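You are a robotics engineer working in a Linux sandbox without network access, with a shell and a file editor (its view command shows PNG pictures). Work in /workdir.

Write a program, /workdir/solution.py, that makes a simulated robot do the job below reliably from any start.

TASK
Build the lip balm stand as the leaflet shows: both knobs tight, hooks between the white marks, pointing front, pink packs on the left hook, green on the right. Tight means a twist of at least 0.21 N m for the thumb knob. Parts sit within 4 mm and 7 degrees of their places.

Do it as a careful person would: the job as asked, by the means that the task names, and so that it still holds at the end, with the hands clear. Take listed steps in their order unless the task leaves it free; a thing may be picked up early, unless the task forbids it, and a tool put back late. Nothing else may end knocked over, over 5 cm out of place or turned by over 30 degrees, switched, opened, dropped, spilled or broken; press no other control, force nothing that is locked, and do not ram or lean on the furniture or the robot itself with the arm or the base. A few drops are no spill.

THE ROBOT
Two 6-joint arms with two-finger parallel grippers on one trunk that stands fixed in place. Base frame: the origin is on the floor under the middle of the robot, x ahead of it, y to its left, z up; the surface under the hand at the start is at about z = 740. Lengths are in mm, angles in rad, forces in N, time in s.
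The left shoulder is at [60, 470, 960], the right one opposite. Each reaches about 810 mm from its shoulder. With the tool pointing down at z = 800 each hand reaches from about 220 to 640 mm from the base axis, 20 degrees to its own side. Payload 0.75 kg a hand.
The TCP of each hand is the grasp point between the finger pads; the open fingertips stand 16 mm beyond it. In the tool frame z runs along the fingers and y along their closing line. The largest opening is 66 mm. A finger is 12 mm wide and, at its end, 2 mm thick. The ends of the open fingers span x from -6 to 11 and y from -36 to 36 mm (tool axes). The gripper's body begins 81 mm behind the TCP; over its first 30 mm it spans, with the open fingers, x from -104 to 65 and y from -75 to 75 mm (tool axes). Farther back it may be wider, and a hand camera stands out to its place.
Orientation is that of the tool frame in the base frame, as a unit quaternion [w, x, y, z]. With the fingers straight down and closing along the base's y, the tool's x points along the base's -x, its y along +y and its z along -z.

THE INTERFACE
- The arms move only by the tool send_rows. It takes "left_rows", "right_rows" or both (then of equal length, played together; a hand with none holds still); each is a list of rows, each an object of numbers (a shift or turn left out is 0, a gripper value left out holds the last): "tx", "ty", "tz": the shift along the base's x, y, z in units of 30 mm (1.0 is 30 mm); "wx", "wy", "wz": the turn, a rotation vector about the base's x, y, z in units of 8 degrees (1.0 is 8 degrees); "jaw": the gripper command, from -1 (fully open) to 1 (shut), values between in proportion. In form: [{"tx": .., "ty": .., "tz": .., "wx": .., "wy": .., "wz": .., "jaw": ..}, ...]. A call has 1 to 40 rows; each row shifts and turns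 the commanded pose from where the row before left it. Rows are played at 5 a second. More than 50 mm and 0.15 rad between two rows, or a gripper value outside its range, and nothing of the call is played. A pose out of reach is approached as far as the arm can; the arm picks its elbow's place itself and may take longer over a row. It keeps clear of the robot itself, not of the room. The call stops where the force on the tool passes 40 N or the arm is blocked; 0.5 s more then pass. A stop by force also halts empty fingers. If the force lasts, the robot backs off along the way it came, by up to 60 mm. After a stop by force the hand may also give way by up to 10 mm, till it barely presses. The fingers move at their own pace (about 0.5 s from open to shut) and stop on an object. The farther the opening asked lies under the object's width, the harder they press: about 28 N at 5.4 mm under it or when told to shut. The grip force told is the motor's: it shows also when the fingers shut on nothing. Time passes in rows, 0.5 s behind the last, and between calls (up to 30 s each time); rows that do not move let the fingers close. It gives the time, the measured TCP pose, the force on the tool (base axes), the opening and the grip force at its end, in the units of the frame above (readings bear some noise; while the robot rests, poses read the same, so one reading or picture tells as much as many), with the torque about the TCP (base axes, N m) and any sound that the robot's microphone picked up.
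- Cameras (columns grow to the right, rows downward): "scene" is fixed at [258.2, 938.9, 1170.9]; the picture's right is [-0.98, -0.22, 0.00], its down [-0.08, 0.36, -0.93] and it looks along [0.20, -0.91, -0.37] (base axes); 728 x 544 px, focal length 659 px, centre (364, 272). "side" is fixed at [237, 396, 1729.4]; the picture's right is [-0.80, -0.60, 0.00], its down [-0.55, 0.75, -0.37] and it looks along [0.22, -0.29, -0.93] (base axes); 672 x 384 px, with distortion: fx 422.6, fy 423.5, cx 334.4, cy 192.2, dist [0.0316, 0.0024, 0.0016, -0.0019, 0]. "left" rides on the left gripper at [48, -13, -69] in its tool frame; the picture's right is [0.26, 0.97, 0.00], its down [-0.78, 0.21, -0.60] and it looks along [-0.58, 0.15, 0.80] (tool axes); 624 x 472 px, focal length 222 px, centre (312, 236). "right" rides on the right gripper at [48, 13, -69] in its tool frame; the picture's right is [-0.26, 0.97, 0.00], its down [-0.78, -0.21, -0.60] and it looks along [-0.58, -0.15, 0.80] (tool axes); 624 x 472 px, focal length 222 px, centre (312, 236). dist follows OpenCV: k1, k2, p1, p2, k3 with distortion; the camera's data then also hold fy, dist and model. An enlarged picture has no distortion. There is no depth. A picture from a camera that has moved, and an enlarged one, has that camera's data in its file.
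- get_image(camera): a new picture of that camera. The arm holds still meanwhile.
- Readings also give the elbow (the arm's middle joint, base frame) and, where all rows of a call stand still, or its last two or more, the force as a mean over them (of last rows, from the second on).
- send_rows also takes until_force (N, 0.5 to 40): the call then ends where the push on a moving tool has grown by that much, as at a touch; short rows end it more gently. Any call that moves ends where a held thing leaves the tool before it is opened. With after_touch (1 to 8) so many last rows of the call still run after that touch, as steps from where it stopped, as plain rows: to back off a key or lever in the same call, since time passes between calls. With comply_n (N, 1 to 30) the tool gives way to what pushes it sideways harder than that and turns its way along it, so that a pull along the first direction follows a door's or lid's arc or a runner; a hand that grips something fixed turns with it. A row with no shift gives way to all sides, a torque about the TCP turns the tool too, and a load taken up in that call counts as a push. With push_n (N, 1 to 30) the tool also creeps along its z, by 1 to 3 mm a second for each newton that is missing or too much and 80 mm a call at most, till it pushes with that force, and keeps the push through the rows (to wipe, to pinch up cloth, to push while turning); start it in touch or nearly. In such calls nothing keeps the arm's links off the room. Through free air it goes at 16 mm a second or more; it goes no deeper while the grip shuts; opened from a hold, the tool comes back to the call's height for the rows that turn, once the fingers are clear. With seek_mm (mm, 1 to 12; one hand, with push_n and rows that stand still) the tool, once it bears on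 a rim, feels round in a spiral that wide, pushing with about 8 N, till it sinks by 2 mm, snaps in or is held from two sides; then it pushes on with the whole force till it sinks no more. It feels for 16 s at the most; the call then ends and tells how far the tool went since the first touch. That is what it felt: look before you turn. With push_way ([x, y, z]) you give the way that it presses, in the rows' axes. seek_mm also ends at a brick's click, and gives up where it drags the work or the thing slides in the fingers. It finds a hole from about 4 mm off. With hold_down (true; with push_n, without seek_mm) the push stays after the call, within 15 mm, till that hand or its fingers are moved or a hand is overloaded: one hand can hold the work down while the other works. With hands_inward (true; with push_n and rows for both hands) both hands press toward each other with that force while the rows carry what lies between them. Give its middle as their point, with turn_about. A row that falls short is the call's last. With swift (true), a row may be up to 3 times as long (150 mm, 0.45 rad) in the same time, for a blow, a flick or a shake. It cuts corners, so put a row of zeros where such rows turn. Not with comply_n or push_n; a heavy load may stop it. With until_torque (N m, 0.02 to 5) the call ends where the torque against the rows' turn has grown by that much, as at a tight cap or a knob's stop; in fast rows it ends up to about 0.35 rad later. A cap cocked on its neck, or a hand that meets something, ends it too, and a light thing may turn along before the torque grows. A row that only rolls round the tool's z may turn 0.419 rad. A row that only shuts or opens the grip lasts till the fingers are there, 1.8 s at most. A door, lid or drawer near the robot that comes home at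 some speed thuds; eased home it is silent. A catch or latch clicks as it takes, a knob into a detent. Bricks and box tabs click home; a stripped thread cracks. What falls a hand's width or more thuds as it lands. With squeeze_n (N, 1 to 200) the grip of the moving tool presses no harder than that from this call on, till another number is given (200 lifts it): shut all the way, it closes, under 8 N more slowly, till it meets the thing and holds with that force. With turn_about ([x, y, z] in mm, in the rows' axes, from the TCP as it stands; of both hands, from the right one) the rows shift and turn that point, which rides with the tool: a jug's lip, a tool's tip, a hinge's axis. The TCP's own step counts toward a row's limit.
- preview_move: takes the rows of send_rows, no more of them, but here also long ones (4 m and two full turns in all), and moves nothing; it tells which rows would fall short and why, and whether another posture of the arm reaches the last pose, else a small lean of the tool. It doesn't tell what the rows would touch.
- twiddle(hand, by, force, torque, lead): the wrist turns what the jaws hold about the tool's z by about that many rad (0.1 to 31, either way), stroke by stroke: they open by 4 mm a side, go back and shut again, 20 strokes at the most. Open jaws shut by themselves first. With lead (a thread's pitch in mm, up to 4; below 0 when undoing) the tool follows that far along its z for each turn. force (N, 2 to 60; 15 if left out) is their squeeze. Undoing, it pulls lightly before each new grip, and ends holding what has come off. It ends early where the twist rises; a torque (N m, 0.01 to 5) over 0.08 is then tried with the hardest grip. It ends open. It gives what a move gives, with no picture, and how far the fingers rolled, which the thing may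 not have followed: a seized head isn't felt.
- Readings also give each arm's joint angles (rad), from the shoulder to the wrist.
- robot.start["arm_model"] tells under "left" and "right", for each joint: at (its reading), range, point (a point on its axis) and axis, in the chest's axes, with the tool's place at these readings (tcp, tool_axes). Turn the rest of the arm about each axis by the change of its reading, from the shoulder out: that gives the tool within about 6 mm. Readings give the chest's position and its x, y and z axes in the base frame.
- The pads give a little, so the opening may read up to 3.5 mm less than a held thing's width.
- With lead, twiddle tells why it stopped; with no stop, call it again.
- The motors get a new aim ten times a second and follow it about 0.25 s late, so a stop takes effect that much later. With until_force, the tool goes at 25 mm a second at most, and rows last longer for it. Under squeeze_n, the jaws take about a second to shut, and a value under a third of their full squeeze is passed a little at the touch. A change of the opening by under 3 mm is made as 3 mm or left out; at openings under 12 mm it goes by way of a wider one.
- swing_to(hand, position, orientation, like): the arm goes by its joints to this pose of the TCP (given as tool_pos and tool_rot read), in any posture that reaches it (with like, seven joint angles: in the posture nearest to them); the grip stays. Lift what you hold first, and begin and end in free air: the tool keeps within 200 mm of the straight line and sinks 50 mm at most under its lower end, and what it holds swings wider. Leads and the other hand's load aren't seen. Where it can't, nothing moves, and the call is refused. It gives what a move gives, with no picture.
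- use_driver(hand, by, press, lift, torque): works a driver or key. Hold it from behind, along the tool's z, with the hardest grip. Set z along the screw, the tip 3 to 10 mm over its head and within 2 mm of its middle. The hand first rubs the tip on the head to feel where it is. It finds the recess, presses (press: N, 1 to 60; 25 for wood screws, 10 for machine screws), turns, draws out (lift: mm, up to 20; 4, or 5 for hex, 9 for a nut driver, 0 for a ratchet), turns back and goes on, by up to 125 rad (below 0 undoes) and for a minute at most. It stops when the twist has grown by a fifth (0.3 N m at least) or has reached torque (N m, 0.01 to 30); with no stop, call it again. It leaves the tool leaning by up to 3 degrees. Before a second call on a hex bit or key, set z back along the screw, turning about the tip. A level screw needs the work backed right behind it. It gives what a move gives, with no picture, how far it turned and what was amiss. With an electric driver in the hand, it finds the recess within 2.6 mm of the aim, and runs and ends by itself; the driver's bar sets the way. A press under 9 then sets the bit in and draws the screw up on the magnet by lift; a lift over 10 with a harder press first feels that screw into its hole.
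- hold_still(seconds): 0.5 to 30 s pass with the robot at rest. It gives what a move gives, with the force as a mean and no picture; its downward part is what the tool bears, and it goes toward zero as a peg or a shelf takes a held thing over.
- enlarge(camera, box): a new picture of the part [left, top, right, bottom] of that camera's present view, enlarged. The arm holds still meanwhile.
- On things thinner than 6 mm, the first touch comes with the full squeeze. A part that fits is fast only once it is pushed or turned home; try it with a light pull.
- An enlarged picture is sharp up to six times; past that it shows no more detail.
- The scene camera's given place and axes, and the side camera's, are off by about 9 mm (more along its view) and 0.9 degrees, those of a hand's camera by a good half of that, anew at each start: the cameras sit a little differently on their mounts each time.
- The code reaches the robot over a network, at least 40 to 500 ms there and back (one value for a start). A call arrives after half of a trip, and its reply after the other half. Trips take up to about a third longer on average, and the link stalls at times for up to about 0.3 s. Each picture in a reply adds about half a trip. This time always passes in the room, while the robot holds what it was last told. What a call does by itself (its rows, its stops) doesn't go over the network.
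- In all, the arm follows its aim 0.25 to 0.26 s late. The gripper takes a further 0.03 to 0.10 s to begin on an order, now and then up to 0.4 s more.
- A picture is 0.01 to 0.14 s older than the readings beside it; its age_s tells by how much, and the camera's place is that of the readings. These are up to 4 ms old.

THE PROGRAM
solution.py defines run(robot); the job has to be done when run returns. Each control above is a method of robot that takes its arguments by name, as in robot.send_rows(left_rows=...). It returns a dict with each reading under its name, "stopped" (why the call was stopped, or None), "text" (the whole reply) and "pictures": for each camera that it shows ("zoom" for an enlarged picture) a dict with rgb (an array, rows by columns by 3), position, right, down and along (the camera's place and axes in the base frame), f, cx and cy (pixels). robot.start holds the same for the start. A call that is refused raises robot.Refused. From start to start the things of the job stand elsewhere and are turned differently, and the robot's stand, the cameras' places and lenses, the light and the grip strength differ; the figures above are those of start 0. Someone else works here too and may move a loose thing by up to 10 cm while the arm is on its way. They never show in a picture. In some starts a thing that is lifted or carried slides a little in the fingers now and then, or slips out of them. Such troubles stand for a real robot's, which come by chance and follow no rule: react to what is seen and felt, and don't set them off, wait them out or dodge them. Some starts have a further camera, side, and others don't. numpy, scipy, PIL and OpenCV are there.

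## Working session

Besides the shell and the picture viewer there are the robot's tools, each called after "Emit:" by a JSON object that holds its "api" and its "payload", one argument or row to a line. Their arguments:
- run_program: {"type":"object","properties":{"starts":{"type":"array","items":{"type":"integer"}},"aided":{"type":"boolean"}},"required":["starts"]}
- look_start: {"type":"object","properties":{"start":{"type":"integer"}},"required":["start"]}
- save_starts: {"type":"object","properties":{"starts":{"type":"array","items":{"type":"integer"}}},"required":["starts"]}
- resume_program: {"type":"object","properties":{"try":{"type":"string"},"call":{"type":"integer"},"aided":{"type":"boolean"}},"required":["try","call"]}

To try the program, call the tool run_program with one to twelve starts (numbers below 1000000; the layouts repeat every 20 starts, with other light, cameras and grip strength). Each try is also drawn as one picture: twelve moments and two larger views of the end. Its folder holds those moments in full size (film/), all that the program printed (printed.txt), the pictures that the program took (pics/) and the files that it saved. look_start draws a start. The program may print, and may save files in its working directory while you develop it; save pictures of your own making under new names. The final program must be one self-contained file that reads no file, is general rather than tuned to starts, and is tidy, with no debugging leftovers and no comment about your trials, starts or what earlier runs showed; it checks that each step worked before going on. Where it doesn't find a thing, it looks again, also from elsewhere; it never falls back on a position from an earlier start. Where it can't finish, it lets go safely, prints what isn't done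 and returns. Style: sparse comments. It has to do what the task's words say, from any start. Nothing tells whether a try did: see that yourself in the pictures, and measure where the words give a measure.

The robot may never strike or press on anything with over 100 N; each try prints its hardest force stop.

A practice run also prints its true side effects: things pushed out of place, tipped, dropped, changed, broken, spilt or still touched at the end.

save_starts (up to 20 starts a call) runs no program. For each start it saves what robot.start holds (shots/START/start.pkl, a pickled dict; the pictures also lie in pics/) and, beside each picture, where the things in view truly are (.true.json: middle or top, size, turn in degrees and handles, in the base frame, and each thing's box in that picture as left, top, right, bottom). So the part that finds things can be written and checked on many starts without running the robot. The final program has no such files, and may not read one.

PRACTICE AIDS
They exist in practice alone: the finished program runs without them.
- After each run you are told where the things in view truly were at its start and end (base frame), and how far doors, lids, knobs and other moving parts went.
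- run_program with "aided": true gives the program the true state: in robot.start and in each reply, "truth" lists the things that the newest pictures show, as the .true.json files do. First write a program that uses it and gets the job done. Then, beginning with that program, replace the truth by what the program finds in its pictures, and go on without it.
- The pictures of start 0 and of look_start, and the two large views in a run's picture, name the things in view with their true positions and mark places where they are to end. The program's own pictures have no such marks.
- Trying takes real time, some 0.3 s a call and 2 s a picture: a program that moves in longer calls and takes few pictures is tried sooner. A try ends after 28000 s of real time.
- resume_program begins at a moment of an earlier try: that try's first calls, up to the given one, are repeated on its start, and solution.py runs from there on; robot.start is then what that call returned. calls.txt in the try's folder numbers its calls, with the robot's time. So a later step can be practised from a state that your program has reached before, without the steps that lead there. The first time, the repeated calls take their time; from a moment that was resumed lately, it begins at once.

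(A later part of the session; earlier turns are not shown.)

```bash
cd /workdir; cat src/h_find.py; cat dev/run.py; cat dev/tools.py; cat dev/ev.sh dev/seg.sh
```

```text
from g_plan import *

# ---------------------------------------------------------------- finding things

CELL, WINDOW = 1.5, 180
TILES = [np.array([x, y, TABLE]) for x, ys in ((450, (-130, 200, 440)), (360, (330, 70, -200)), (570, (400, 150, -100, -330))) for y in ys]
PATCH = np.array(list(itertools.product((-150, -50, 50, 150), (-150, -50, 50, 150), [0])))
FLAT, FALLEN = np.array([5, 5, 0.1, 0.001, 0.001, 0.05]), np.array([5, 5, 5, 0.1, 0.1, 0.08])
ON_RAIL, IN_SLOT = np.array([3, 0.5, 0.5, 0.03, 0.01, 0.02]), np.array([1.5, 1.5, 1, 0.05, 0.02, 0.02])


def silhouette(shape, rest, count=90):
    """Points of the outline as seen from above, with the direction (0 to 15) in which each edge faces."""
    found = []
    for lean in circle(140, 4) + [30, 40, 400]:
        eye = apply(inverse(rest), lean)
        a, b, out, visible, polarity = shape.lines(eye)
        along, out = (b - a) @ rest[:3, :3].T, out @ rest[:3, :3].T
        lengths = np.sqrt(norm(along)) * shape.edges[:, 14] * visible * (polarity != 0) * (np.abs(unit(along)[:, 2]) < 0.5)
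        at = np.interp(np.linspace(0.01, lengths.sum() - 0.01, count // 4), np.r_[0, np.cumsum(lengths)], np.arange(len(a) + 1))
        k, share = at.astype(int), at[:, None] % 1
        points = a[k] + (b - a)[k] * share
        normal = np.cross(along[k], Z)
        normal *= np.sign((normal * out[k]).sum(1) * polarity[k])[:, None]
        shown = ~hidden(points, eye, shape.solids, -0.05)
        found.append(np.c_[apply(rest, points), np.arctan2(normal[:, 1], normal[:, 0]) * 8 / np.pi][shown])
    return np.concatenate(found)


class Plot:
    """A picture laid out flat on the table round a centre, less what is known to be there."""

    def __init__(self, world, picture, centre):
        self.picture, self.centre, self.maps, x = picture, centre, {}, world.belief.x
        ground = picture.ground(np.mgrid[0:picture.size[1]:6, 0:picture.size[0]:6][::-1].transpose(1, 2, 0) + 2.5)

        def clear_of(solids):
            covered = hidden(ground.reshape(-1, 3), picture.camera.pose[:3, 3], solids, 2).reshape(ground.shape[:2])
            return cv2.resize(1 - covered.astype(np.float32), tuple(picture.size))

        self.open = clear_of([solid for arm in world.arms for solid in arm.solids(x)])
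        self.unlike = {tone: clear_of([solid for body in world.things if body.shape.tone == tone
                                       for solid in carried(body.shape.solids, body.pose)]) for tone in (None, *TONES)}
        weights = (self.open[2::6, 2::6] > 0.5) * 1.0 + (np.abs(ground[..., :2] - [420, 100]) < [160, 450]).all(-1)
        self.table = np.median(picture.log[2::6, 2::6][weights == weights.max()], 0)
        for body in world.things:
            for pixel in Marks(picture, body, world.cover(body, x), x, np.zeros((len(x), 0)), 2000).pixel:
                cv2.circle(self.open, tuple(map(int, pixel.round())), 4, 0, -1)

    def tinge(self, colours, tone):
        return np.clip((self.table - colours) @ TONES.get(tone, 0 * X) / (1.2 if tone == "dark" else 0.4), 0, 1).astype(np.float32)

    def stands_out(self, marks, solids):
        """Whether a coloured thing shows its colour along its outline, or a bright one two sides with the table beyond."""
        picture, tone, outer = marks.picture, marks.body.shape.tone, marks.polarity > 0
        at = (marks.pixel + marks.normal * marks.scale[:, None] * (-2 if tone else 5))[outer]
        colours = picture.log[tuple(np.clip(at, 0, picture.size - 1).astype(int).T[::-1])]
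        if tone:
            return (self.tinge(colours, tone) > 0.35).sum() > 0.5 * len(at)
        side = marks.normal @ np.linalg.eigh(marks.normal.T @ marks.normal)[1][:, 1] > 0
        closed = all(marks.hits[outer & k].sum() > 0.35 * (outer & k).sum() for k in (side, ~side))
        change = (colours - self.table)[~hidden(picture.ground(at), picture.camera.pose[:3, 3], solids, 2)]
        return closed and ((np.abs(change.mean(1) + 0.1) < 0.45) & (np.ptp(change, axis=1) < 0.15)).sum() >= 0.7 * len(change)

    def layers(self, tone, height, reach):
        """The maps of edges at this height, and last that of the tone."""
        if (tone, height, reach) not in self.maps:
            steps, picture = np.arange(-WINDOW, WINDOW) * CELL, self.picture
            points = self.centre + np.dstack([*np.meshgrid(steps, steps), np.full((len(steps),) * 2, height)])
            at = picture.pixel(apply(inverse(picture.camera.pose), points)).astype(np.float32)
            flat = cv2.remap(picture.log, at, None, cv2.INTER_LINEAR, borderMode=cv2.BORDER_REPLICATE)
            mask = cv2.remap(self.open * self.unlike[tone], at, None, cv2.INTER_LINEAR)
            tinge = self.tinge(flat, tone)
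            tinge = (tinge - 0.8 * cv2.blur(tinge, (10 * reach ** 2 + 1,) * 2)) * mask
            maps = np.r_[edge_maps(flat, tone, reach, 2 * picture.grain, mask), [tinge]]
            self.maps[tone, height, reach] = np.pad(maps[:, ::2, ::2], ((0, 0), (60, 60), (60, 60)))
        return self.maps[tone, height, reach]

    def guesses(self, shape, rest, count):
        """The likeliest poses of the shape, resting in this way, with their scores."""
        marks, scores = silhouette(shape, rest), []
        inner = apply(rest, shape.balls[np.linspace(0, len(shape.balls) - 1, 25).astype(int), :3])
        marks, reach = np.r_[marks, np.c_[inner, np.full(25, np.nan)]], 4 if np.ptp(marks[:, :2], axis=0).min() > 55 else 2
        turns = np.linspace(0, 2 * np.pi, 16 + int(2 * norm(marks[:, :2]).max() / reach), endpoint=False)
        for turn in turns:
            cells, total = (apply(spin(turn * Z), marks[:, :3])[:, :2] / CELL / 2 + 60).round().astype(int), 0
            ways = np.nan_to_num((marks[:, 3] + turn * 8 / np.pi).round() % 16, nan=16).astype(int)
            for (u, v), height, way in zip(cells, 6 * (marks[:, 2] / 6).round(), ways):
                total = total + self.layers(shape.tone, height, reach)[way, v:v + WINDOW, u:u + WINDOW]
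            scores.append(total / len(marks))
        best, turns, found = np.max(scores, 0), turns[np.argmax(scores, 0)], []
        for _ in range(count):
            v, u = np.unravel_index(best.argmax(), best.shape)
            place = shift(self.centre + CELL * np.array([2 * u - WINDOW, 2 * v - WINDOW, 0]))
            found.append((best[v, u], place @ spin(turns[v, u] * Z) @ rest))
            cv2.circle(best, (int(u), int(v)), 2 * reach + 1, -1, -1)
        return found


class Lead(namedtuple("Lead", "kind pose centre clear")):
    """A place where a lost thing has been glimpsed or clearly seen."""

    def bears_out(self, body, pose):
        along = self.pose[:3, 0] @ pose[:3, 0]
        near = norm(apply(pose, body.shape.middle)[:2] - self.centre[:2]) < 35
        return self.clear and self.kind == body.kind and near and (abs(along) if self.kind == "rack" else along) > 0.98


class Finder:
    def __init__(self, world):
        self.world, self.eyes, self.leads = world, [], []

    def rate(self, plot, picture, body, pose, sigmas):
        """How well the body fits near this pose, its pose then, and the match."""
        world, balls = self.world, body.shape.balls
        body.place(None, pose, sigmas, body.shape.middle)
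        body.tie(picture.camera)
        match = Match(world.belief, [(picture, body)], world.cover).run(2)
        x = world.belief.x + match.basis @ match.z
        pose, camera, cover = body.state(x)[0], picture.camera.state(x)[0], world.cover(body, x)
        points = apply(pose, balls[:, :3])
        shown = picture.inside(apply(inverse(camera), points)) & ~hidden(points, camera[:3, 3], cover)
        others = [(ALOFT @ M, half) for M, half in world.blocks(world.members(body), room=False)]
        likely = (match.count >= 12 and match.quality > 0.2 and plot.stands_out(match.marks[0], cover)
                  and block_gap(moved_balls(ALOFT @ pose, balls * [1, 1, 1, 0]), others) > -1)
        return match.quality * likely * min(1, shown.mean() / 0.7), pose, match

    def spot(self, plot, body, late):
        """Looks for a lost body in the plot, and once more closely at what might be it. A large one has to be seen twice."""
        world, camera, middle = self.world, plot.picture.camera, body.shape.middle
        sigmas = 2.2 * FLAT if body.kind in LARGE else FALLEN if late or body.kind in ("hook", *PACKS) else FLAT

        def rank(picture, poses):
            return sorted((self.rate(plot, picture, body, pose, sigmas)[:2] for pose in poses), key=lambda entry: -entry[0])

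        rests = RESTS[body.kind][:None if late or world.stocked else 1]
        guesses = sorted((guess for rest in rests for guess in plot.guesses(body.shape, rest, 6)), key=lambda guess: -guess[0])
        poses = [pose for score, pose in guesses[:8] if score > 0.06]
        poses = [pose for quality, pose in rank(plot.picture, poses)[:5] if quality > 0.3]
        while poses:
            middles = apply(np.array(poses), middle)
            near, picture = norm(middles - middles[0]) < 45, world.snap(camera, apply(poses[0], body.shape.corners), 35)
            pose = rank(picture, itertools.compress(poses, near))[0][1]
            (quality, pose), (rival, _) = rank(picture, [pose, spin(np.pi * Z, apply(pose, middle)) @ pose])
            clear = quality > (0.5 if body.shape.tone else 0.58)
            clear &= quality > rival + 0.1 or body.kind not in ("foot", "block", "post")
            if clear and (body.kind not in LARGE or any(lead.bears_out(body, pose) for lead in self.leads)):
                self.rate(plot, picture, body, pose, sigmas)[2].accept()
                world.admit(body)
                return True
            if quality > 0.42:
                self.leads.append(Lead(body.kind, pose, apply(pose, middle) * [1, 1, 0] + TABLE * Z, clear))
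            if clear:
                break
            poses = list(itertools.compress(poses, ~near))
        return False

    def scan(self, centre, kinds, late):
        """Looks down on the table round centre for lost things of these kinds."""
        world, points = self.world, centre + PATCH
        arm = world.nearest(centre)
        views = world.viewpoints(arm, points, self.eyes[-12:], 1, steep=(1.05, 1.55))
        if not len(views):
            return
        world.travel(arm, views[0], 66)
        picture, plot, failed = world.snap(arm.camera, points, 100), None, []
        self.eyes.append(arm.camera.pose[:3, 3])
        for body in world.all(*LARGE):
            world.fit(picture, body)
        for body in sorted(world.lost, key=lambda body: list(NAMES).index(body.kind)):
            if body.kind in kinds and body.kind not in failed and (body.kind != "rack" or world.all("block")):
                plot = plot or Plot(world, picture, centre)
                if self.spot(plot, body, late):
                    plot = None
                else:
                    failed.append(body.kind)

    def sweep(self, kinds, near, also=()):
        """Scans the table twice over, beginning near a point and following leads, till nothing of these kinds is lost."""
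        tiles = [near * [1, 1, 0] + TABLE * Z] + sorted(TILES, key=lambda tile: norm(tile - near))
        tiles, scanned, self.leads = tiles * 2, [], []
        while lost := [body.kind for body in self.world.lost if body.kind in kinds]:
            leads = [lead.centre for lead in sorted(self.leads, key=lambda lead: not lead.clear) if lead.kind in lost
                     and sum(norm(lead.centre - centre) < 70 for centre in scanned) < (4 if lead.clear else 1)]
            if not leads and not tiles:
                raise Trouble("the %s can't be found" % NAMES[lost[0]])
            scanned.append(leads[0] if leads else tiles.pop(0))
            self.scan(scanned[-1], (*kinds, *also), len(tiles) <= len(TILES))

    def probe(self, body, parent, local, sigmas, pivot=0 * Z):
        """Looks whether a lost body is at this seat."""
        world = self.world
        body.place(parent, local, sigmas, pivot)
        world.admit(body)
        try:
            world.survey(body, parent, outline(body), tolerance(3, 3, 6, 6), world.nearest(body.pose[:3, 3]), 2)
        except Missing:
            world.forget(body)
        return body in world.things

    def search_block(self, block):
        """Looks for lost hooks on the block's rail and for lost packs in its slots."""
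        world = self.world
        seats = [(shift(x, 120, 56), ON_RAIL, ["hook"]) for x in (-HOOK_X, HOOK_X)]
        seats += [(shift(x, y, 3.5), IN_SLOT, PACKS[::1 if (x < 0) == (y < -90) else -1]) for y in (-122, -57) for x in (-HOOK_X, HOOK_X)]
        for seat, sigmas, kinds in seats:
            for kind in kinds:
                vacant = not any(thing.parent is block and norm(gap(thing.seat, seat)) < 20 for thing in world.things)
                for body in [body for body in world.lost if body.kind == kind and vacant][:1]:
                    self.probe(body, block, seat, sigmas)

    def acquaint(self):
        """Lets every camera see the foot and the block, so that they agree where things are."""
        world = self.world
        for body in world.all("block") + world.all("foot"):
            for arm in world.arms:
                for posture in world.viewpoints(arm, outline(body), [arm.camera.pose[:3, 3]], 1, steep=(0.7, 1.2)):
                    world.travel(arm, posture)
                    world.look(arm.camera, [body], outline(body))
            world.look(world.scene, [body], outline(body))

    def take_stock(self, near=None):
        """Finds all that is lost, beginning near where it was last believed to be."""
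        world = self.world
        self.sweep(LARGE, TILES[0] if near is None else near, ("knob", "bar"))
        if not world.stocked:
            self.acquaint()
        self.search_block(world.all("block")[0])
        self.sweep(NAMES, outline(*world.all("foot", "rack")).mean(0) if near is None else near)
        world.stocked = True
"""dev wrapper: logging, overlays, checkpoints"""
from tools import *
import tools,traceback,functools,f_world,d_vision,e_arm,i_job,h_find,copy,zlib
LOG=open('log.txt','w'); os.makedirs('dbg',exist_ok=True); S=dict(rec=None,pic=0,t=0,base=0); T0=time.process_time(); SERVO=[]
def log(*a): print(f"[{S['rec'].n if S['rec'] else 0} t{S['t']:.0f} c{time.process_time()-T0:.0f}]",*a,file=LOG,flush=True)
def wrapm(cls,name,after):
    f=getattr(cls,name)
    @functools.wraps(f)
    def g(s,*a,**k):
        r=f(s,*a,**k); after(s,r,*a,**k); return r
    setattr(cls,name,g)
def before(cls,name,pre):
    f=getattr(cls,name)
    @functools.wraps(f)
    def g(s,*a,**k): pre(s,*a,**k); return f(s,*a,**k)
    setattr(cls,name,g)
def _call(w,r,name,**k):
    S['t']=r.get('time',S['t'])
    if r.get('stopped') or 'out of reach' in r['text']: log('STOP',name,r.get('stopped'),r['text'][-200:].replace('\n',' ') if not r.get('stopped') else '')
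    for l in r['text'].split('\n'):
        if 'sound' in l or 'heard' in l: log('SOUND',l)
wrapm(World,'call',_call)
def _snap(w,p,camera,*a,**k):
    S['pic']+=1; p.number=S['pic']; p.im=p.rgb[...,::-1].copy(); cv2.imwrite(f'dbg/{p.number}.jpg',p.im); p.truth=S['rec'].truth; p.call=S['rec'].n
    if S.get('snaps',True):
        r=w.robot; w.robot=None; P=w.belief.P; w.belief.P=P.astype(np.float32)
        pickle.dump(dict(world=w,camera=camera,f=p.f,cx=p.centre[0]+.5,cy=p.centre[1]+.5,call=p.call,truth=p.truth,points=a[0] if a else None),open(f'dbg/{p.number}.pkl','wb')); w.robot=r; w.belief.P=P
wrapm(World,'snap',_snap)
def _run(m,r,*a,**k):
    p,b=m.pairs[0]
    if not hasattr(p,'number') or m.count<14 or sys._getframe(2).f_code.co_name=='rate': return
    x=m.belief.x+m.basis@m.z; rel=lambda x:inverse(p.camera.state(x)[0])@b.state(x)[0]@shift(b.shape.middle)
    log(f'  pic{p.number} {p.camera.name} x{p.f/p.camera.lens.f:.1f} {b.kind} q{m.quality:.2f} n{m.count} z{norm(m.z):.1f} d{mm(gap(rel(m.belief.x),rel(x)))}')
wrapm(Match,'run',_run)
def _accept(m,r):
    p=m.pairs[0][0]
    if hasattr(p,'number'): draw(m.marks,{id(p):p.im}); cv2.imwrite(f'dbg/{p.number}.jpg',p.im)
wrapm(Match,'accept',_accept)
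def _fit(w,r,p,b):
    if r is False and hasattr(p,'number'):
        draw([Marks(p,b,w.cover(b,w.belief.x),w.belief.x,np.zeros((len(w.belief.x),0)))],{id(p):p.im}); cv2.imwrite(f'dbg/{p.number}.jpg',p.im); log('  NOTSEEN',b.kind,'pic',p.number)
wrapm(World,'fit',_fit)
wrapm(Arm,'settle',lambda a,r,M,point=PAD,*x,**k:log(' settle',a.hand,mm(gap(M@shift(point),a.pose@shift(point)))))
wrapm(Arm,'grip',lambda a,r,w,**k:log(' grip',a.hand,round(w,1),'->',a.width))
wrapm(World,'travel',lambda w,r,a,goal,*x,**k:log(' travel',a.hand,a.pose[:3,3].round(),'err',mm(gap(a.pose_at(goal),a.pose))))
wrapm(World,'shy',lambda w,r,a:log('SHY',a.hand))
def terr(b,T):
    c=[np.array(t['centre']) for t in T or [] if t['name']==TN[b.kind]]
    if not c: return None
    k=apply(b.pose,b.shape.corners); e=np.array([apply(b.pose,b.shape.middle)-v for v in c]); return e[norm(e).argmin()]
def _survey(w,r,a,b,points,tol,*x,**k):
    J=w.doubt(a,b,points.mean(0),np.ones(6)); s=''
    if S['rec'].truth:
        ea=terr(a,S['rec'].truth); eb=None if b in w.arms else terr(b,S['rec'].truth)
        if ea is not None: s=f' abs{ea.round(1)}'+(f' rel{(ea-eb).round(1)}' if eb is not None else '')
    log(' survey',a.kind,'sigma',mm(np.sqrt(np.diag(J@w.belief.P@J.T)))+s)
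wrapm(World,'survey',_survey)
def _plan(p,r,part,ways):
    f=lambda g:f"at{apply(g.pose,PAD).round()} z{g.entry[:3,2].round(1)} y{g.entry[:3,1].round(1)}"
    if sys._getframe(2).f_code.co_name!='cost': log('plan',part.kind,None if r is None else f'{r.cost:.1f} {r.arm.hand} {f(r.grip)}'+(f' -> {f(r.second)} H{r.meeting[:3,3].round()}' if r.second else ''))
wrapm(Planner,'plan',_plan); wrapm(Planner,'shifting',_plan)
def where(M): return f'{M[:3,3].round(1)} {np.degrees(np.arctan2(M[1,0],M[0,0])):.1f}'
wrapm(Planner,'drag',lambda p,r,foot:log('DRAG',where(foot.pose),r and (r[0].hand,apply(r[1].pose,PAD).round(),r[1].pose[:3,2].round(1),where(r[2][-1]))))
wrapm(Hands,'drag',lambda h,r,foot,*a:log('DRAGGED',where(foot.pose)))
wrapm(Hands,'find_in_hand',lambda h,r,part:log('INHAND',r))
wrapm(Hands,'draw_out',lambda h,r,arm,post:log('DRAWN',post.pose[:3,3].round()))
before(Hands,'lay_down',lambda h,part:log('LAYDOWN',part.kind))
wrapm(Job,'choose',lambda j,r,places:log('PLACE',r[2].name,round(r[0],1)))
wrapm(Job,'misfit',lambda j,r,place:log('MISFIT',place.name,mm(r)))
wrapm(Job,'correct',lambda j,r,place:log('CORRECT',place.name,r))
wrapm(Finder,'probe',lambda f,r,body,parent,*a:log('PROBE',body.kind,'on',parent.kind,r))
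before(Finder,'scan',lambda f,c,kinds,late:log('SCAN',c.round(),[b.kind for b in f.world.lost if b.kind in kinds]))
def _rate(f,r,plot,p,b,pose,s):
    if r[2].quality>.4 and r[0]==0: log(f"   veto pic{p.number} {b.kind} q{r[2].quality:.2f}",apply(r[1],b.shape.middle).round())
    if r[0]>.3: log(f'   rate pic{p.number} {b.kind} q{r[0]:.2f}',apply(r[1],b.shape.middle).round(),r[1][:3,2].round(1),r[1][:3,0].round(1))
wrapm(Finder,'rate',_rate)
def _spot(f,r,plot,b,fallen):
    if r: e=terr(b,S['rec'].truth); log('FOUND',b.kind,where(b.pose),None if e is None else e.round(1))
wrapm(Finder,'spot',_spot)
def _recover(j,t):
    if t.__traceback__: log('TROUBLE',t,'|',' < '.join(f.name for f in traceback.extract_tb(t.__traceback__)[::-1] if f.name not in('g','run')))
before(Job,'recover',_recover)
def _advance(j):
    n=sum(p.done for p in j.places)
    if n>S.get('n',-1): S['n']=n; save(j,n)
    if n>=S.get('until',99): raise SystemExit
before(Job,'advance',_advance)
wrapm(Hands,'sink',lambda j,r,part,target,seat,*a,**k:log(' sink',r,mm(gap(target.pose@seat,part.pose))))
wrapm(Hands,'insert',lambda j,r,part,target,seat,*a,**k:log(' inserted',part.kind,mm(gap(target.pose@seat,part.pose))))
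wrapm(Hands,'thread_left',lambda j,r,*a:log(f' left {r:.1f} twist',[round(a.twist,2) for a in j.world.arms]))
wrapm(Planner,'stroke',lambda p,r,*a:sys._getframe(2).f_code.co_name=='tighten' and log('stroke',r[0] and (r[0].hand,len(r[1]),r[1][0][:3,2].round(2))))
wrapm(Arm,'drive',lambda a,r,path,*x,**k:len(path)==1 and abs(a.twist)>.25 and log(f'   twist {a.twist:.2f} w{a.width}'))
def save(job,tag):
    w=job.world; r=w.robot; w.robot=None; h,pl=job.hands,job.planner; job.hands=job.planner=None
    pickle.dump((job,S['rec'].n),open(f'ck_{tag}.pkl','wb')); w.robot=r; job.hands,job.planner=h,pl; log('CHECKPOINT',tag,'call',S['rec'].n)
def load(robot,path):
    job,n=pickle.load(open('/workdir/runs/'+path,'rb')); S['rec']=job.world.robot=Recorder(robot); S['rec'].n=n; job.hands=Hands(job.world); job.planner=job.hands.planner
    job.world.gauge_fingers=lambda arm:None; World.__getstate__=lambda w:{k:v for k,v in vars(w).items() if k!='gauge_fingers'}
    for p in job.places: p.fit=FITS[p.kind]
    w=job.world; w.stocked=True; vars(w).pop('room',0); job.finder.leads=[]
    for b in w.things+w.lost: b.shape=SHAPES[b.kind]
    return job
def new(robot):
    S['rec']=Recorder(robot); return Job(S['rec'])
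def guarded(f):
    def run(robot):
        try: f(robot)
        except SystemExit: pass
        except Exception: log(traceback.format_exc()); print(traceback.format_exc()[-400:])
        log('END')
    return run
"""dev helpers: truth, recording, drawing"""
import sys,pickle,os,time; sys.path.insert(0,'/workdir/src')
from j_main import *
np.set_printoptions(precision=2,suppress=True,linewidth=200)
def campose(p): return frame(rotation(turn_of(np.c_[p['right'],p['down'],p['along']])),p['position'])
def truthpose(t):
    n=t['name'];c=np.array(t['centre']);R=rotation(Z*t.get('yaw',0)*DEG)
    if n=='stand foot': return 'foot',frame(R,[c[0],c[1],740])
    if n=='cross bar': return 'bar',frame(R,[c[0],c[1],c[2]-10])
    if n=='thumb knob': return 'knob',frame(R,[c[0],c[1],740 if c[2]<755 else c[2]-10.5])
    if n=='parts block': return 'block',frame(R,[c[0],c[1],740])
    if n=='pump rack': return 'rack',frame(np.eye(3),[c[0],c[1],740])
    if n=='square post':
        if t['tilt']>45: R=R@rotation(-X*np.pi/2)
        return 'post',frame(R,c-R@[0,0,112])
    if n=='display hook': return 'hook',frame(R,c+R@[0,44,9])
    if n=='lip balm pack': return 'pack',frame(R,c-R@[0,0,57.5])
    return None,None
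def things(truth):
    o=[truthpose(t) for t in truth]; o=[(n,M) for n,M in o if n]; names=[n for n,M in o]
    if 'block' not in names and names.count('pack')==4:
        P=[M for n,M in o if n=='pack']; c=np.mean([M[:3,3] for M in P],0)+P[0][:3,:3]@[0,90,0]; o.append(('block',frame(P[0][:3,:3],[c[0],c[1],740])))
    if 'rack' not in names:
        pu=[t['centre'] for t in truth if t['name']=='lotion pump']
        if pu: o.append(('rack',shift(min(p[0] for p in pu)+75,pu[0][1]+6,740)))
    blk=[M for n,M in o if n=='block']; out=[]
    for n,M in o:
        if n=='pack':
            if not blk: continue
            c=apply(inverse(blk[0]),M[:3,3]); n='pink' if (c[0]<0)==(c[1]<-90) else 'green'
        out.append((n,M))
    return out
def draw(marks,ims=None):
    ims={} if ims is None else ims
    for m in marks:
        im=ims.setdefault(id(m.picture),m.picture.rgb[...,::-1].copy())
        for x,h in zip(m.pixel,getattr(m,'hits',np.zeros(len(m.pixel)))): cv2.circle(im,tuple(np.round(x*8).astype(int)),8,(0,255,0) if h>.5 else (0,200,255) if h>.2 else (0,0,255),-1,cv2.LINE_AA,3)
    return list(ims.values())
def montage(ims,fn='/workdir/tmp/a.png',n=3,sc=1):
    ims=[cv2.resize(i,(624,472)) for i in ims]; ims=ims+[ims[0]*0]*(-len(ims)%n)
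    cv2.imwrite(fn,cv2.resize(np.vstack([np.hstack(ims[i:i+n]) for i in range(0,len(ims),n)]),None,fx=sc,fy=sc,interpolation=cv2.INTER_AREA))
class Recorder:
    """logs every call's text to talk.txt"""
    def __init__(s,robot):
        s._r=robot; s.start=robot.start; s.Refused=robot.Refused; s.n=0; s._f=open('talk.txt','w'); s.truth=robot.start.get('truth'); s.last=None
    def __getattr__(s,name):
        fn=getattr(s._r,name)
        def call(**k):
            s.n+=1; s._f.write(f"## {s.n} {name} { {a:(len(v) if a.endswith('_rows') else v) for a,v in k.items()} }\n")
            try: r=fn(**k)
            except s.Refused as e: s._f.write(f'REFUSED {e}\n'); s._f.flush(); raise
            if name not in('enlarge','get_image'): s._f.write(r['text']+'\n'); s.last=r
            s._f.flush(); s.truth=r.get('truth') or s.truth
            return r
        return call
def mm(d): return '['+' '.join(f'{v:.1f}' for v in d[:3])+' | '+' '.join(f'{v/DEG:.1f}' for v in d[3:])+']'
TN=dict(foot='stand foot',bar='cross bar',knob='thumb knob',block='parts block',rack='pump rack',post='square post',hook='display hook',pink='lip balm pack',green='lip balm pack')
def _get(b): return {k:v for k,v in vars(b).items() if k!='shape'}
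def _set(b,d): vars(b).update(d); b.shape=SHAPES.get(b.kind)
Body.__getstate__=_get; Body.__setstate__=_set
def snapshot(run,n):
    """the world before picture n of a run, and the picture"""
    import glob
    d=glob.glob(f'/workdir/runs/{run}')[0]; s=pickle.load(open(f'{d}/dbg/{n}.pkl','rb')); w=s['world']; P=w.belief.P.astype(float); w.belief.P=(P+P.T)/2
    s['rgb']=cv2.imread(sorted((f for f in glob.glob(f"{d}/pics/*.png") if '/000_' not in f),key=lambda f:int(f.split('/')[-1].split('_')[0]))[n-1])[...,::-1].copy(); return w,Picture(s,s['camera']),s
#!/bin/bash
# ev.sh RUN [pattern]: events of all starts
for d in /workdir/runs/$1*; do echo "== ${d##*/} $(tail -1 $d/log.txt | cut -d']' -f1)]"; grep -h "${2:-TROUBLE\|STOP\|SOUND\|TRUTH\|DRAG\|sink False\|Error\|REPLACED\|ADDED}" $d/log.txt | cut -c1-${3:-190} | head -${4:-12}; done
#!/bin/bash
# seg.sh RUN from to [exclude] [width]
awk -F'[[ ]' -v a=$2 -v b=$3 '$2>=a && $2<=b' /workdir/runs/$1/log.txt | sed 's/ t[0-9]* c[0-9]*\]/]/; s/  */ /g' | grep -v "${4:-zzzz}" | cut -c1-${5:-120} | uniq
```

```bash
cd /workdir; sed -n 275,341p src/i_job.py; cat src/e_arm.py
```

```text
    def slide_hook(self, hook, place):
        """Centres the held hook between its marks and lets go."""
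        world, bar, arm = self.world, place.on.part, hook.parent
        for _ in range(4):
            hook.loosen(SLIP / 3)
            world.survey(hook, bar, around(hook.pose[:3, 3], 35), tolerance(0.5, 1, 3, 3), world.other(arm), 1)
            miss = gap(place.seat, inverse(bar.pose) @ hook.pose)
            if (np.abs(miss) > [40, 4, 7, 0.25, 0.25, 0.2]).any():
                raise Trouble("the hook doesn't sit on the bar")
            if abs(miss[0]) < 1.2 and miss[2] < 2:
                break
            arm.settle(shift(bar.pose[:3, :3] @ (miss[:3] * [-1, 0, -1] + Z)) @ arm.pose, hook.seat[:3, 3], tolerance=0.7)
            self.steady()
        self.leave(hook, place)

    def set_pack(self, pack, place, seat):
        world, arm, hook = self.world, pack.parent, place.on.part
        way = [shift(0, -7, 0) @ place.way[1], *place.way[1:]]
        world.survey(pack, hook, outline(pack, hook), tolerance(1.5, 1.5, 1.5, 2), world.other(arm), 3, [hook.parent])
        self.align(pack, hook, way[0], HOLE, around(apply(hook.pose @ way[1], HOLE), 35), tolerance(0.7, 0.7, 2, 2))
        path = arm.solve(hook.pose @ np.array([pose for a, b in zip(way, way[1:]) for pose in between(a, b, 3)]) @ inverse(pack.seat))
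        world.make_room(arm, path)
        arm.drive(path)
        self.slide_pack(pack, place, 12)

    def slide_pack(self, pack, place, reach=45):
        """Brings the held pack, which is on the rod, to its depth and lets go."""
        world, arm, hook = self.world, pack.parent, place.on.part
        goal = shift(0, 0, 1.5) @ place.seat
        for look in range(4):
            pack.loosen(SLIP / (3 if look else 1))
            self.steady()
            world.survey(pack, hook, outline(pack, hook), tolerance(0.8, 1, 2, 2), world.other(arm), 1, [hook.parent])
            miss = gap(goal @ shift(HOLE), inverse(hook.pose) @ pack.pose @ shift(HOLE))
            if (np.abs(miss) > [7, reach, 8, 0.3, 0.4, 0.5]).any():
                raise Trouble("the pack isn't on the rod")
            if (np.abs(miss) < [2, 1.2, 2.5, 0.06, 0.08, 0.045]).all():
                break
            arm.settle(hook.pose @ goal @ inverse(pack.seat), apply(pack.seat, HOLE), tolerance=0.8)
        self.leave(pack, place)

    def drag(self, foot, arm, grip, poses):
        """Draws the foot along by a socket or post that lies loosely between the fingers."""
        world, fork, socket = self.world, grip.pose, apply(grip.pose, PAD)
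        world.travel(arm, arm.solve(foot.pose @ fork @ BACK), grip.width + 12)
        world.survey(foot, arm, around(apply(foot.pose, socket), 60), tolerance(2, 2, 3, 3), world.other(arm), 1)
        poses = foot.pose @ inverse(poses[0]) @ poses
        arm.settle(poses[0] @ fork, tolerance=2)
        arm.grip(grip.width)
        path, pull, k = arm.solve(poses @ fork), np.zeros(6), 1
        world.make_room(arm, path)
        # The joints are soft, so the command creeps ahead till the foot comes along.
        for _ in range(4 * len(path)):
            if k < len(path) and arm.drive([path[k] + pull] * 2):
                pull = np.clip(pull + 0.7 * (path[k] - arm.q), -MOST_PULL, MOST_PULL)
                k += norm(apply(arm.pose, PAD) - apply(poses[k], socket)) < 7
            else:
                break
        here = arm.q
        arm.drive([here + share * (arm.chain.solve(arm.aim) - arm.lead(here)) for share in (0.75, 0.5, 0.25, 0, 0)])
        arm.grip(grip.width + 12)
        reached = poses[np.argmin(norm(apply(poses, socket) - apply(arm.pose_at(here), PAD)))]
        foot.place(None, reached, LYING * [6, 6, 1, 1, 1, 8], socket)
        self.steady()
        world.retreat(arm)
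        world.survey(foot, arm, outline(foot), tolerance(2, 2, 2, 1), world.other(arm), 2)
import heapq
from d_vision import *

# ---------------------------------------------------------------- the arms

# Balls (x, y, z, radius) that fill a finger, with y from its tip's inner edge, and the rest of the hand.
FINGER_BALLS = np.array([[x, (16 - z) * 0.094 + r, z, r] for z, r, xs in [
    (15, 1.1, (-0.5, 3.6, 7.8)), (11, 1.8, (-1.3, 3.3, 7.9)), (5.5, 2.8, (-2.2, 3, 8)), (-2, 4.1, (-3.5, 2.3, 8.2)),
    (-12, 5.9, (-5, 1.6, 8.4)), (-24, 8, (-7, 8.6)), (-38, 11, (-9, 14)), (-52, 12.5, (-13, 2, 17)), (-68, 13, (-9, 10))]
    for x in xs])
HAND_BALLS = np.array(
    [[x, y, -90, 14] for x in (-10, 10) for y in np.linspace(-63, 63, 7)]
    + [[x, y, z, 6] for x in (-17, 17) for y in (-71, 71) for z in (-83, -97)]
    + [[x, y, -97, 12] for x in (-22, 23) for y in (-30, 0, 30)]
    + [[57, 0, -83, 16], [36, 0, -88, 9], [-6, 0, -120, 30], [-48, 0, -125, 16]]
    + [[x, y, z, 23] for x, z in ((-94, -115), (-74, -124)) for y in (-6, 6)]
    + [[0, 0, -160, 36], [0, 0, -200, 38]], float) + [0, 0, 0, 4]
LIMB_RADIUS = 42.0
PAD = np.array([3.4, 0, 11])
# For each joint: the lead that overcomes its friction, its give per N m, its sag per N m of weight and its play.
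BAND = np.array([1.5, 20, 7.5, 2, 3, 2.5]) / 1000
GIVE = np.array([23, 3.8, 4.4, 12.8, 27, 96]) / 1000
SAG = np.array([0, -2.7, -1.9, -8, -6.5, 0]) / 1000
PLAY = np.array([0.8, 0.8, 1.2, 2, 2, 2]) / 1000
DRIFT, WANDER = np.array([1.5, 4, 3.5, 2.5, 3, 3.5]) / 1000, np.array([1, 2.3, 2.4, 2, 3, 2]) / 1000


def hand_shape(side):
    s = Shape()
    s.box([-34, -77, -103], [36, 77, -77], weight=0)
    s.box([52, side * 14 - 14, -98], [73, side * 14 + 14, -76], weight=0)
    s.box([-115, -24, -142], [-30, 24, -95], weight=0)
    s.box([-35, -28, -230], [28, 28, -100], weight=0)
    return s.finish()


class Arm:
    """One arm. Postures are joint readings; the belief holds how its base and joints truly differ from them."""

    def __init__(self, world, hand):
        self.world, self.belief, self.hand = world, world.belief, hand
        start = world.robot.start
        self.chain, self.side = Chain(start, hand), -1 if hand == "left" else 1
        self.shape = hand_shape(self.side)
        self.base = Body(self.belief)
        self.base.place(None, shift(self.chain.shoulder), [7, 5, 1.5, 0.003, 0.003, 0.005])
        self.offsets, self.play = self.belief.grow(6), self.belief.grow(6)
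        self.belief.reset(self.offsets, np.diag(np.square([0.008, 0.006, 0.008, 0.04, 0.04, 0.04])))
        self.q = np.full(6, 99.0)
        self.read(start)
        self.camera = Camera(self.belief, start, hand, self)
        self.load, self.hold, self.ahead, self.servo = None, None, [], Belief()
        self.slip, self.bias, self.band = (self.servo.grow(6) for _ in range(3))
        self.servo.reset(self.band, np.diag((0.2 * BAND) ** 2))
        self.resume(0.003)

    def read(self, reply):
        # The joints are told more coarsely than the tool's place.
        q = np.array(reply[self.hand + "_joint angles"])[Chain.JOINTS]
        M, J = self.chain.jacobian(q)
        fine = J[:3].T @ np.linalg.solve(J[:3] @ J[:3].T + 4e4 * np.eye(3), reply[self.hand + "_tool_pos"] - M[:3, 3])
        last, self.q, self.width = self.q, q + fine, reply[self.hand + "_width"]
        self.twist = -np.array(reply[self.hand + "_torque"]) @ M[:3, 2]
        self.belief.fade(self.play, np.exp(-np.abs(self.q - last).max() / 0.6), PLAY)

    def errors(self, x=None):
        x = self.belief.x if x is None else x
        return nudge(self.base.local, x[self.base.part]) @ inverse(self.base.local), x[self.offsets] + x[self.play]

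    def state(self, x):
        base, offsets = self.errors(x)
        M, by_joint = self.chain.jacobian(self.q + offsets)
        J = np.zeros((6, len(x)))
        J[:, self.base.part] = lever(M[:3, 3] - self.chain.shoulder)
        J[:, self.offsets] = J[:, self.play] = by_joint
        return base @ M, J

    def pose_at(self, Q, x=None):
        base, offsets = self.errors(x)
        return base @ self.chain.pose(Q + offsets)

    @property
    def pose(self):
        return self.pose_at(self.q)

    def solve(self, M):
        base, offsets = self.errors()
        return self.chain.solve(inverse(base) @ M) - offsets

    def finger_balls(self, width):
        return np.concatenate([FINGER_BALLS * [1, s, 1, 1] + [0, s * width / 2, 0, 0] for s in (-1, 1)])

    def hand_balls(self, width):
        body = HAND_BALLS.copy()
        body[body[:, 0] > 30, 1] = 14 * self.side
        return body if width is None else np.r_[self.finger_balls(width), body]

    def limbs(self, Q):
        """Shoulder, elbow and wrist."""
        base, offsets = self.errors()
        links = self.chain.links(Q + offsets, 3)
        elbow, wrist = apply(base @ links[1], self.chain.elbow), apply(base @ links[2], self.chain.wrist)
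        return self.chain.shoulder + 0 * elbow, elbow, wrist

    def limb_balls(self, Q):
        shoulder, elbow, wrist = (p[..., None, :] for p in self.limbs(Q))
        t = np.linspace(0.16, 1, 7)[:, None]
        limb = np.concatenate([wrist + t * (elbow - wrist), elbow + t * (shoulder - elbow)], -2)
        return np.concatenate([limb, np.full(limb.shape[:-1] + (1,), LIMB_RADIUS)], -1)

    def balls(self, Q, width):
        """Balls that fill the arm, the hand and its load."""
        hand = np.r_[self.hand_balls(width), self.world.load_balls(self)]
        return np.concatenate([moved_balls(self.pose_at(Q), hand), self.limb_balls(Q)], -2)

    def finger_solids(self):
        return [solid for s, name in ((-1, "fingera"), (1, "fingerb"))
                for solid in carried(SHAPES[name].solids, shift(0, s * self.width / 2, 0))]

    def solids(self, x):
        """What of this arm may hide things from a camera."""
        out, joints = carried(self.shape.solids + self.finger_solids(), self.pose_at(self.q, x)), self.limbs(self.q)
        for a, b in zip(joints, joints[1:]):
            planes = np.c_[np.r_[np.eye(3), -np.eye(3)], [-32, -32, -norm(b - a) - 25, -32, -32, -25]]
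            out += carried([planes], facing(b - a, np.cross(Z, b - a), a))
        return out

    def sag(self, q):
        """How far the command has to lie beyond the joints for them to bear the arm's weight."""
        links = np.array(self.chain.links(q))
        axes = (links[:, :3, :3] @ self.chain.axes[:, :, None])[..., 0]
        points = (links[:, :3, :3] @ self.chain.points[:, :, None])[..., 0] + links[:, :3, 3]
        masses = [(5.4, points[2], 2), (5.4, points[4], 3), (9.1, apply(links[5] @ self.chain.home, [-9, 0, -110]), 6)]
        return SAG * sum(weight * (np.cross(p - points, -Z) * axes).sum(1) * (np.arange(6) < joints) / 1000
                         for weight, p, joints in masses)

    def send(self, aims, width=None, **options):
        rows = []
        for aim in aims:
            for step in between(self.aim, aim, 49, 0.44 if options.get("swift") else 0.148):
                d = gap(self.aim, step) / np.repeat([30, 8 * DEG], 3)
                rows.append(dict(zip(("tx", "ty", "tz", "wx", "wy", "wz"), map(float, d))))
                self.aim = step
        if width is not None:
            rows = [dict(row, jaw=float(1 - np.clip(width, 0, 66) / 33)) for row in rows]
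        for k in range(0, len(rows), 40):
            reply = self.world.call("send_rows", **{self.hand + "_rows": rows[k:k + 40]}, **options)
            stopped = reply["stopped"] or "out of reach" in reply["text"]
            if stopped:
                self.resume()
            if self.load and ("left the tool" in (reply["stopped"] or "") or self.width < 0.45 * self.hold.width - 0.5):
                part, self.load = self.load, None
                part.place(None, part.pose, np.zeros(6))
                raise Missing(part, "has slipped out")
            if stopped:
                return False
        return True

    def by_slip(self):
        """How the joints' targets change with a shift of the commanded pose and a turn in its own axes."""
        M, J = self.chain.jacobian(self.q)
        return np.linalg.solve(J, block_diag(np.eye(3), M[:3, :3]))

    def resume(self, doubt=0.012):
        """The robot doesn't tell its commanded pose; at the start and after a stop it is reckoned from the joints."""
        self.aim, self.sense, self.learnt = self.chain.pose(self.q + self.sag(self.q)), np.zeros(6), self.q
        A = np.linalg.inv(self.by_slip())
        self.servo.reset(self.slip, A @ np.diag((0.6 * BAND + doubt) ** 2) @ A.T)
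        self.servo.reset(self.bias, np.diag(DRIFT ** 2))

    def learn(self):
        """Corrects that reckoning, and the leads, from where the joints have come to rest in free air."""
        servo, moved = self.servo, self.q - self.learnt
        servo.fade(self.bias, np.exp(-np.abs(moved).max() / 0.3), DRIFT)
        servo.P[self.bias, self.bias] += np.diag((0.4 * DRIFT) ** 2)
        A = np.c_[-self.by_slip(), np.eye(6), np.diag(self.sense)]
        noise = np.diag(WANDER ** 2 + (0.5 * BAND) ** 2 * (self.sense == 0))
        miss, spread = self.chain.solve(self.aim) - self.lead(self.q), A @ servo.P @ A.T + noise
        gain = servo.P @ A.T @ np.linalg.inv(spread + noise * max(0, miss @ np.linalg.solve(spread, miss) / 8 - 1))
        servo.x, servo.P = servo.x + gain @ miss, servo.P - gain @ A @ servo.P
        slip, self.learnt = servo.x[self.slip].copy(), self.q
        self.aim, servo.x[self.slip] = nudge(self.aim, np.r_[slip[:3], self.aim[:3, :3] @ slip[3:]]), 0

    def lead(self, q):
        return q + self.sag(q) + self.servo.x[self.bias] + (BAND + self.servo.x[self.band]) * self.sense

    def drive(self, path, width=None, force=0 * Z, point=PAD, **options):
        """Goes through these postures, leading each joint by its friction and by its share of a force at point."""
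        aims, last = [], self.q
        for q, F in zip(path, np.broadcast_to(force, (len(path), 3))):
            moving = np.abs(q - last) > 0.001
            self.sense, last = np.where(moving, np.sign(q - last), self.sense), np.where(moving, q, last)
            M, J = self.chain.jacobian(q)
            wrench = np.r_[F, np.cross(M[:3, :3] @ point, F)]
            aims.append(self.chain.pose(self.lead(q) + GIVE * (J.T @ wrench) / 1000))
        return self.send(aims, width, **options)

    def line(self, M, step=8.0, **options):
        path = self.solve(np.array(between(self.pose, M, step, step / 200)))
        if not self.chain.follows(np.r_[[self.q], path]):
            raise Trouble("the straight way is out of reach")
        self.world.make_room(self, path)
        return self.drive(path, **options)

    def settle(self, M, point=PAD, tolerance=1.0, rounds=3):
        """Brings the hand to M in free air, judged at this point of the tool's frame."""
        if norm(gap(self.pose, M) * np.repeat([1, 100], 3)) > 7:
            self.line(M, 6)
        for _ in range(rounds):
            miss, q = gap(self.pose @ shift(point), M @ shift(point)), self.solve(M)
            if norm(miss[:3]) < tolerance and norm(miss[3:]) < tolerance / 70:
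                break
            self.learnt = self.q
            self.drive([q, q])
            self.learn()

    def grip(self, width, **options):
        self.send([self.aim] * 3, width, **options)

    def spaced(self, corners, step):
        """Postures along straight joint moves through corners, at most step mm of the hand's way apart."""
        out = [corners[0]]
        for a, b in zip(corners, corners[1:]):
            M = self.chain.pose(np.linspace(a, b, 9))
            way = max(max(norm(d[:3]), 300 * norm(d[3:])) for d in map(gap, M, M[1:]))
            out += list(np.linspace(a, b, int(8 * way / step) + 2)[1:])
        return np.array(out)

    def paced(self, corners, clearance):
        """One posture for each row: slow at the corners and near things, fast in the open."""
        path = []
        for ends in zip(corners, corners[1:]):
            Q = self.spaced(ends, 5)
            k, last = 0, len(Q) - 1
            speed = np.clip(0.15 * clearance(Q) + 1, 1.5, 6 if self.load else 8.5)
            speed[[0, -1]] = 1.5
            away = np.abs(np.arange(len(Q)) - np.arange(len(Q))[:, None])
            speed = np.sqrt(speed ** 2 + 4 * away).min(1)
            while k < last:
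                k = min(last, k + speed[int(k)])
                path.append(Q[0] + (Q[-1] - Q[0]) * k / last)
        return path


def moved_balls(M, balls):
    centres = apply(M, balls[:, :3])
    return np.concatenate([centres, np.broadcast_to(balls[:, 3:], centres.shape[:-1] + (1,))], -1)


def ball_gap(a, b):
    """The least distance between two sets of balls, for each set in a."""
    pa, pb = a[..., :3].astype(np.float32), np.swapaxes(b[..., :3], -1, -2).astype(np.float32)
    square = (pa * pa).sum(-1)[..., None] + (pb * pb).sum(-2)[..., None, :] - 2 * pa @ pb
    return ((np.sqrt(np.maximum(square, 0)) - b[..., None, :, 3].astype(np.float32)).min(-1) - a[..., 3]).min(-1)


def block_gap(balls, blocks):
    """The least distance from the table and the blocks, for each set of balls; 60 stands for more."""
    flat = balls.reshape(-1, 4).astype(np.float32)
    least = np.minimum(flat[:, 2] - TABLE, 60 + flat[:, 3])
    points, low, high = np.ascontiguousarray(flat[:, :3].T), flat[:, :3].min(0) - 100, flat[:, :3].max(0) + 100
    for pose, half in blocks:
        extent = np.abs(pose[:3, :3]) @ half
        if (pose[:3, 3] + extent > low).all() and (pose[:3, 3] - extent < high).all():
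            back = inverse(pose)[:3].astype(np.float32)
            d = np.abs(back[:, :3] @ points + back[:, 3:]) - half[:, None].astype(np.float32)
            inside = np.minimum(d.max(0), 0)
            np.maximum(d, 0, out=d)
            least = np.minimum(least, np.sqrt((d * d).sum(0)) + inside)
    return (least - flat[:, 3]).reshape(balls.shape[:-1]).min(-1)


def route(arm, start, goal, clearance, margin=22.0):
    """A way in joint space that keeps the margin, or as much of it as its ends have; None if there is none."""
    ends, rng = np.array([start, goal]), np.random.default_rng(0)
    have, poses = clearance(ends) - 1.5, arm.pose_at(ends)
    probes = np.array([[0, 0, 0], [0, 120, -90], [-120, 0, -90.0]])

    def free(Q):
        away = norm(apply(arm.pose_at(Q), probes)[:, None] - apply(poses, probes)).max(-1)
        return clearance(Q) >= np.minimum(margin, (have + 0.15 * np.maximum(away - 10, 0)).min(1))

    if free(arm.spaced(ends, 14)).all():
        return ends
    near = [shift(0, 0, up) @ M @ shift(0, 0, -back) for M in poses for up in (0, 40, 100, 180) for back in (0, 40, 100)]
    mixed = start + rng.uniform(-0.1, 1.1, (260, 6)) * (goal - start) + rng.normal(0, 0.25, (260, 6)) - [0, 0.15, 0, 0, 0, 0]
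    nodes = np.r_[arm.solve(np.array(near)), mixed]
    nodes = nodes[arm.chain.slack(nodes) > 0]
    nodes = np.r_[ends, nodes[free(nodes)]] if len(nodes) else ends
    cost = norm((nodes[:, None] - nodes) * [500, 500, 350, 170, 200, 150])
    queue, before, checks = [(0.0, 0.0, 0, 0)], {}, 0
    while queue and 1 not in before and checks < 900:
        _, spent, node, parent = heapq.heappop(queue)
        if node in before:
            continue
        checks += 1
        if node == parent or free(arm.spaced(nodes[[parent, node]], 14)).all():
            before[node] = parent
            for other in set(range(len(nodes))) - set(before):
                total = spent + cost[node, other] + 30
                heapq.heappush(queue, (total + 1.5 * cost[other, 1] - 1e4 * (other == 1), total, other, node))
    if 1 not in before:
        return None
    chain = [1]
    while chain[-1]:
        chain.append(before[chain[-1]])
    return nodes[chain[::-1]]
```

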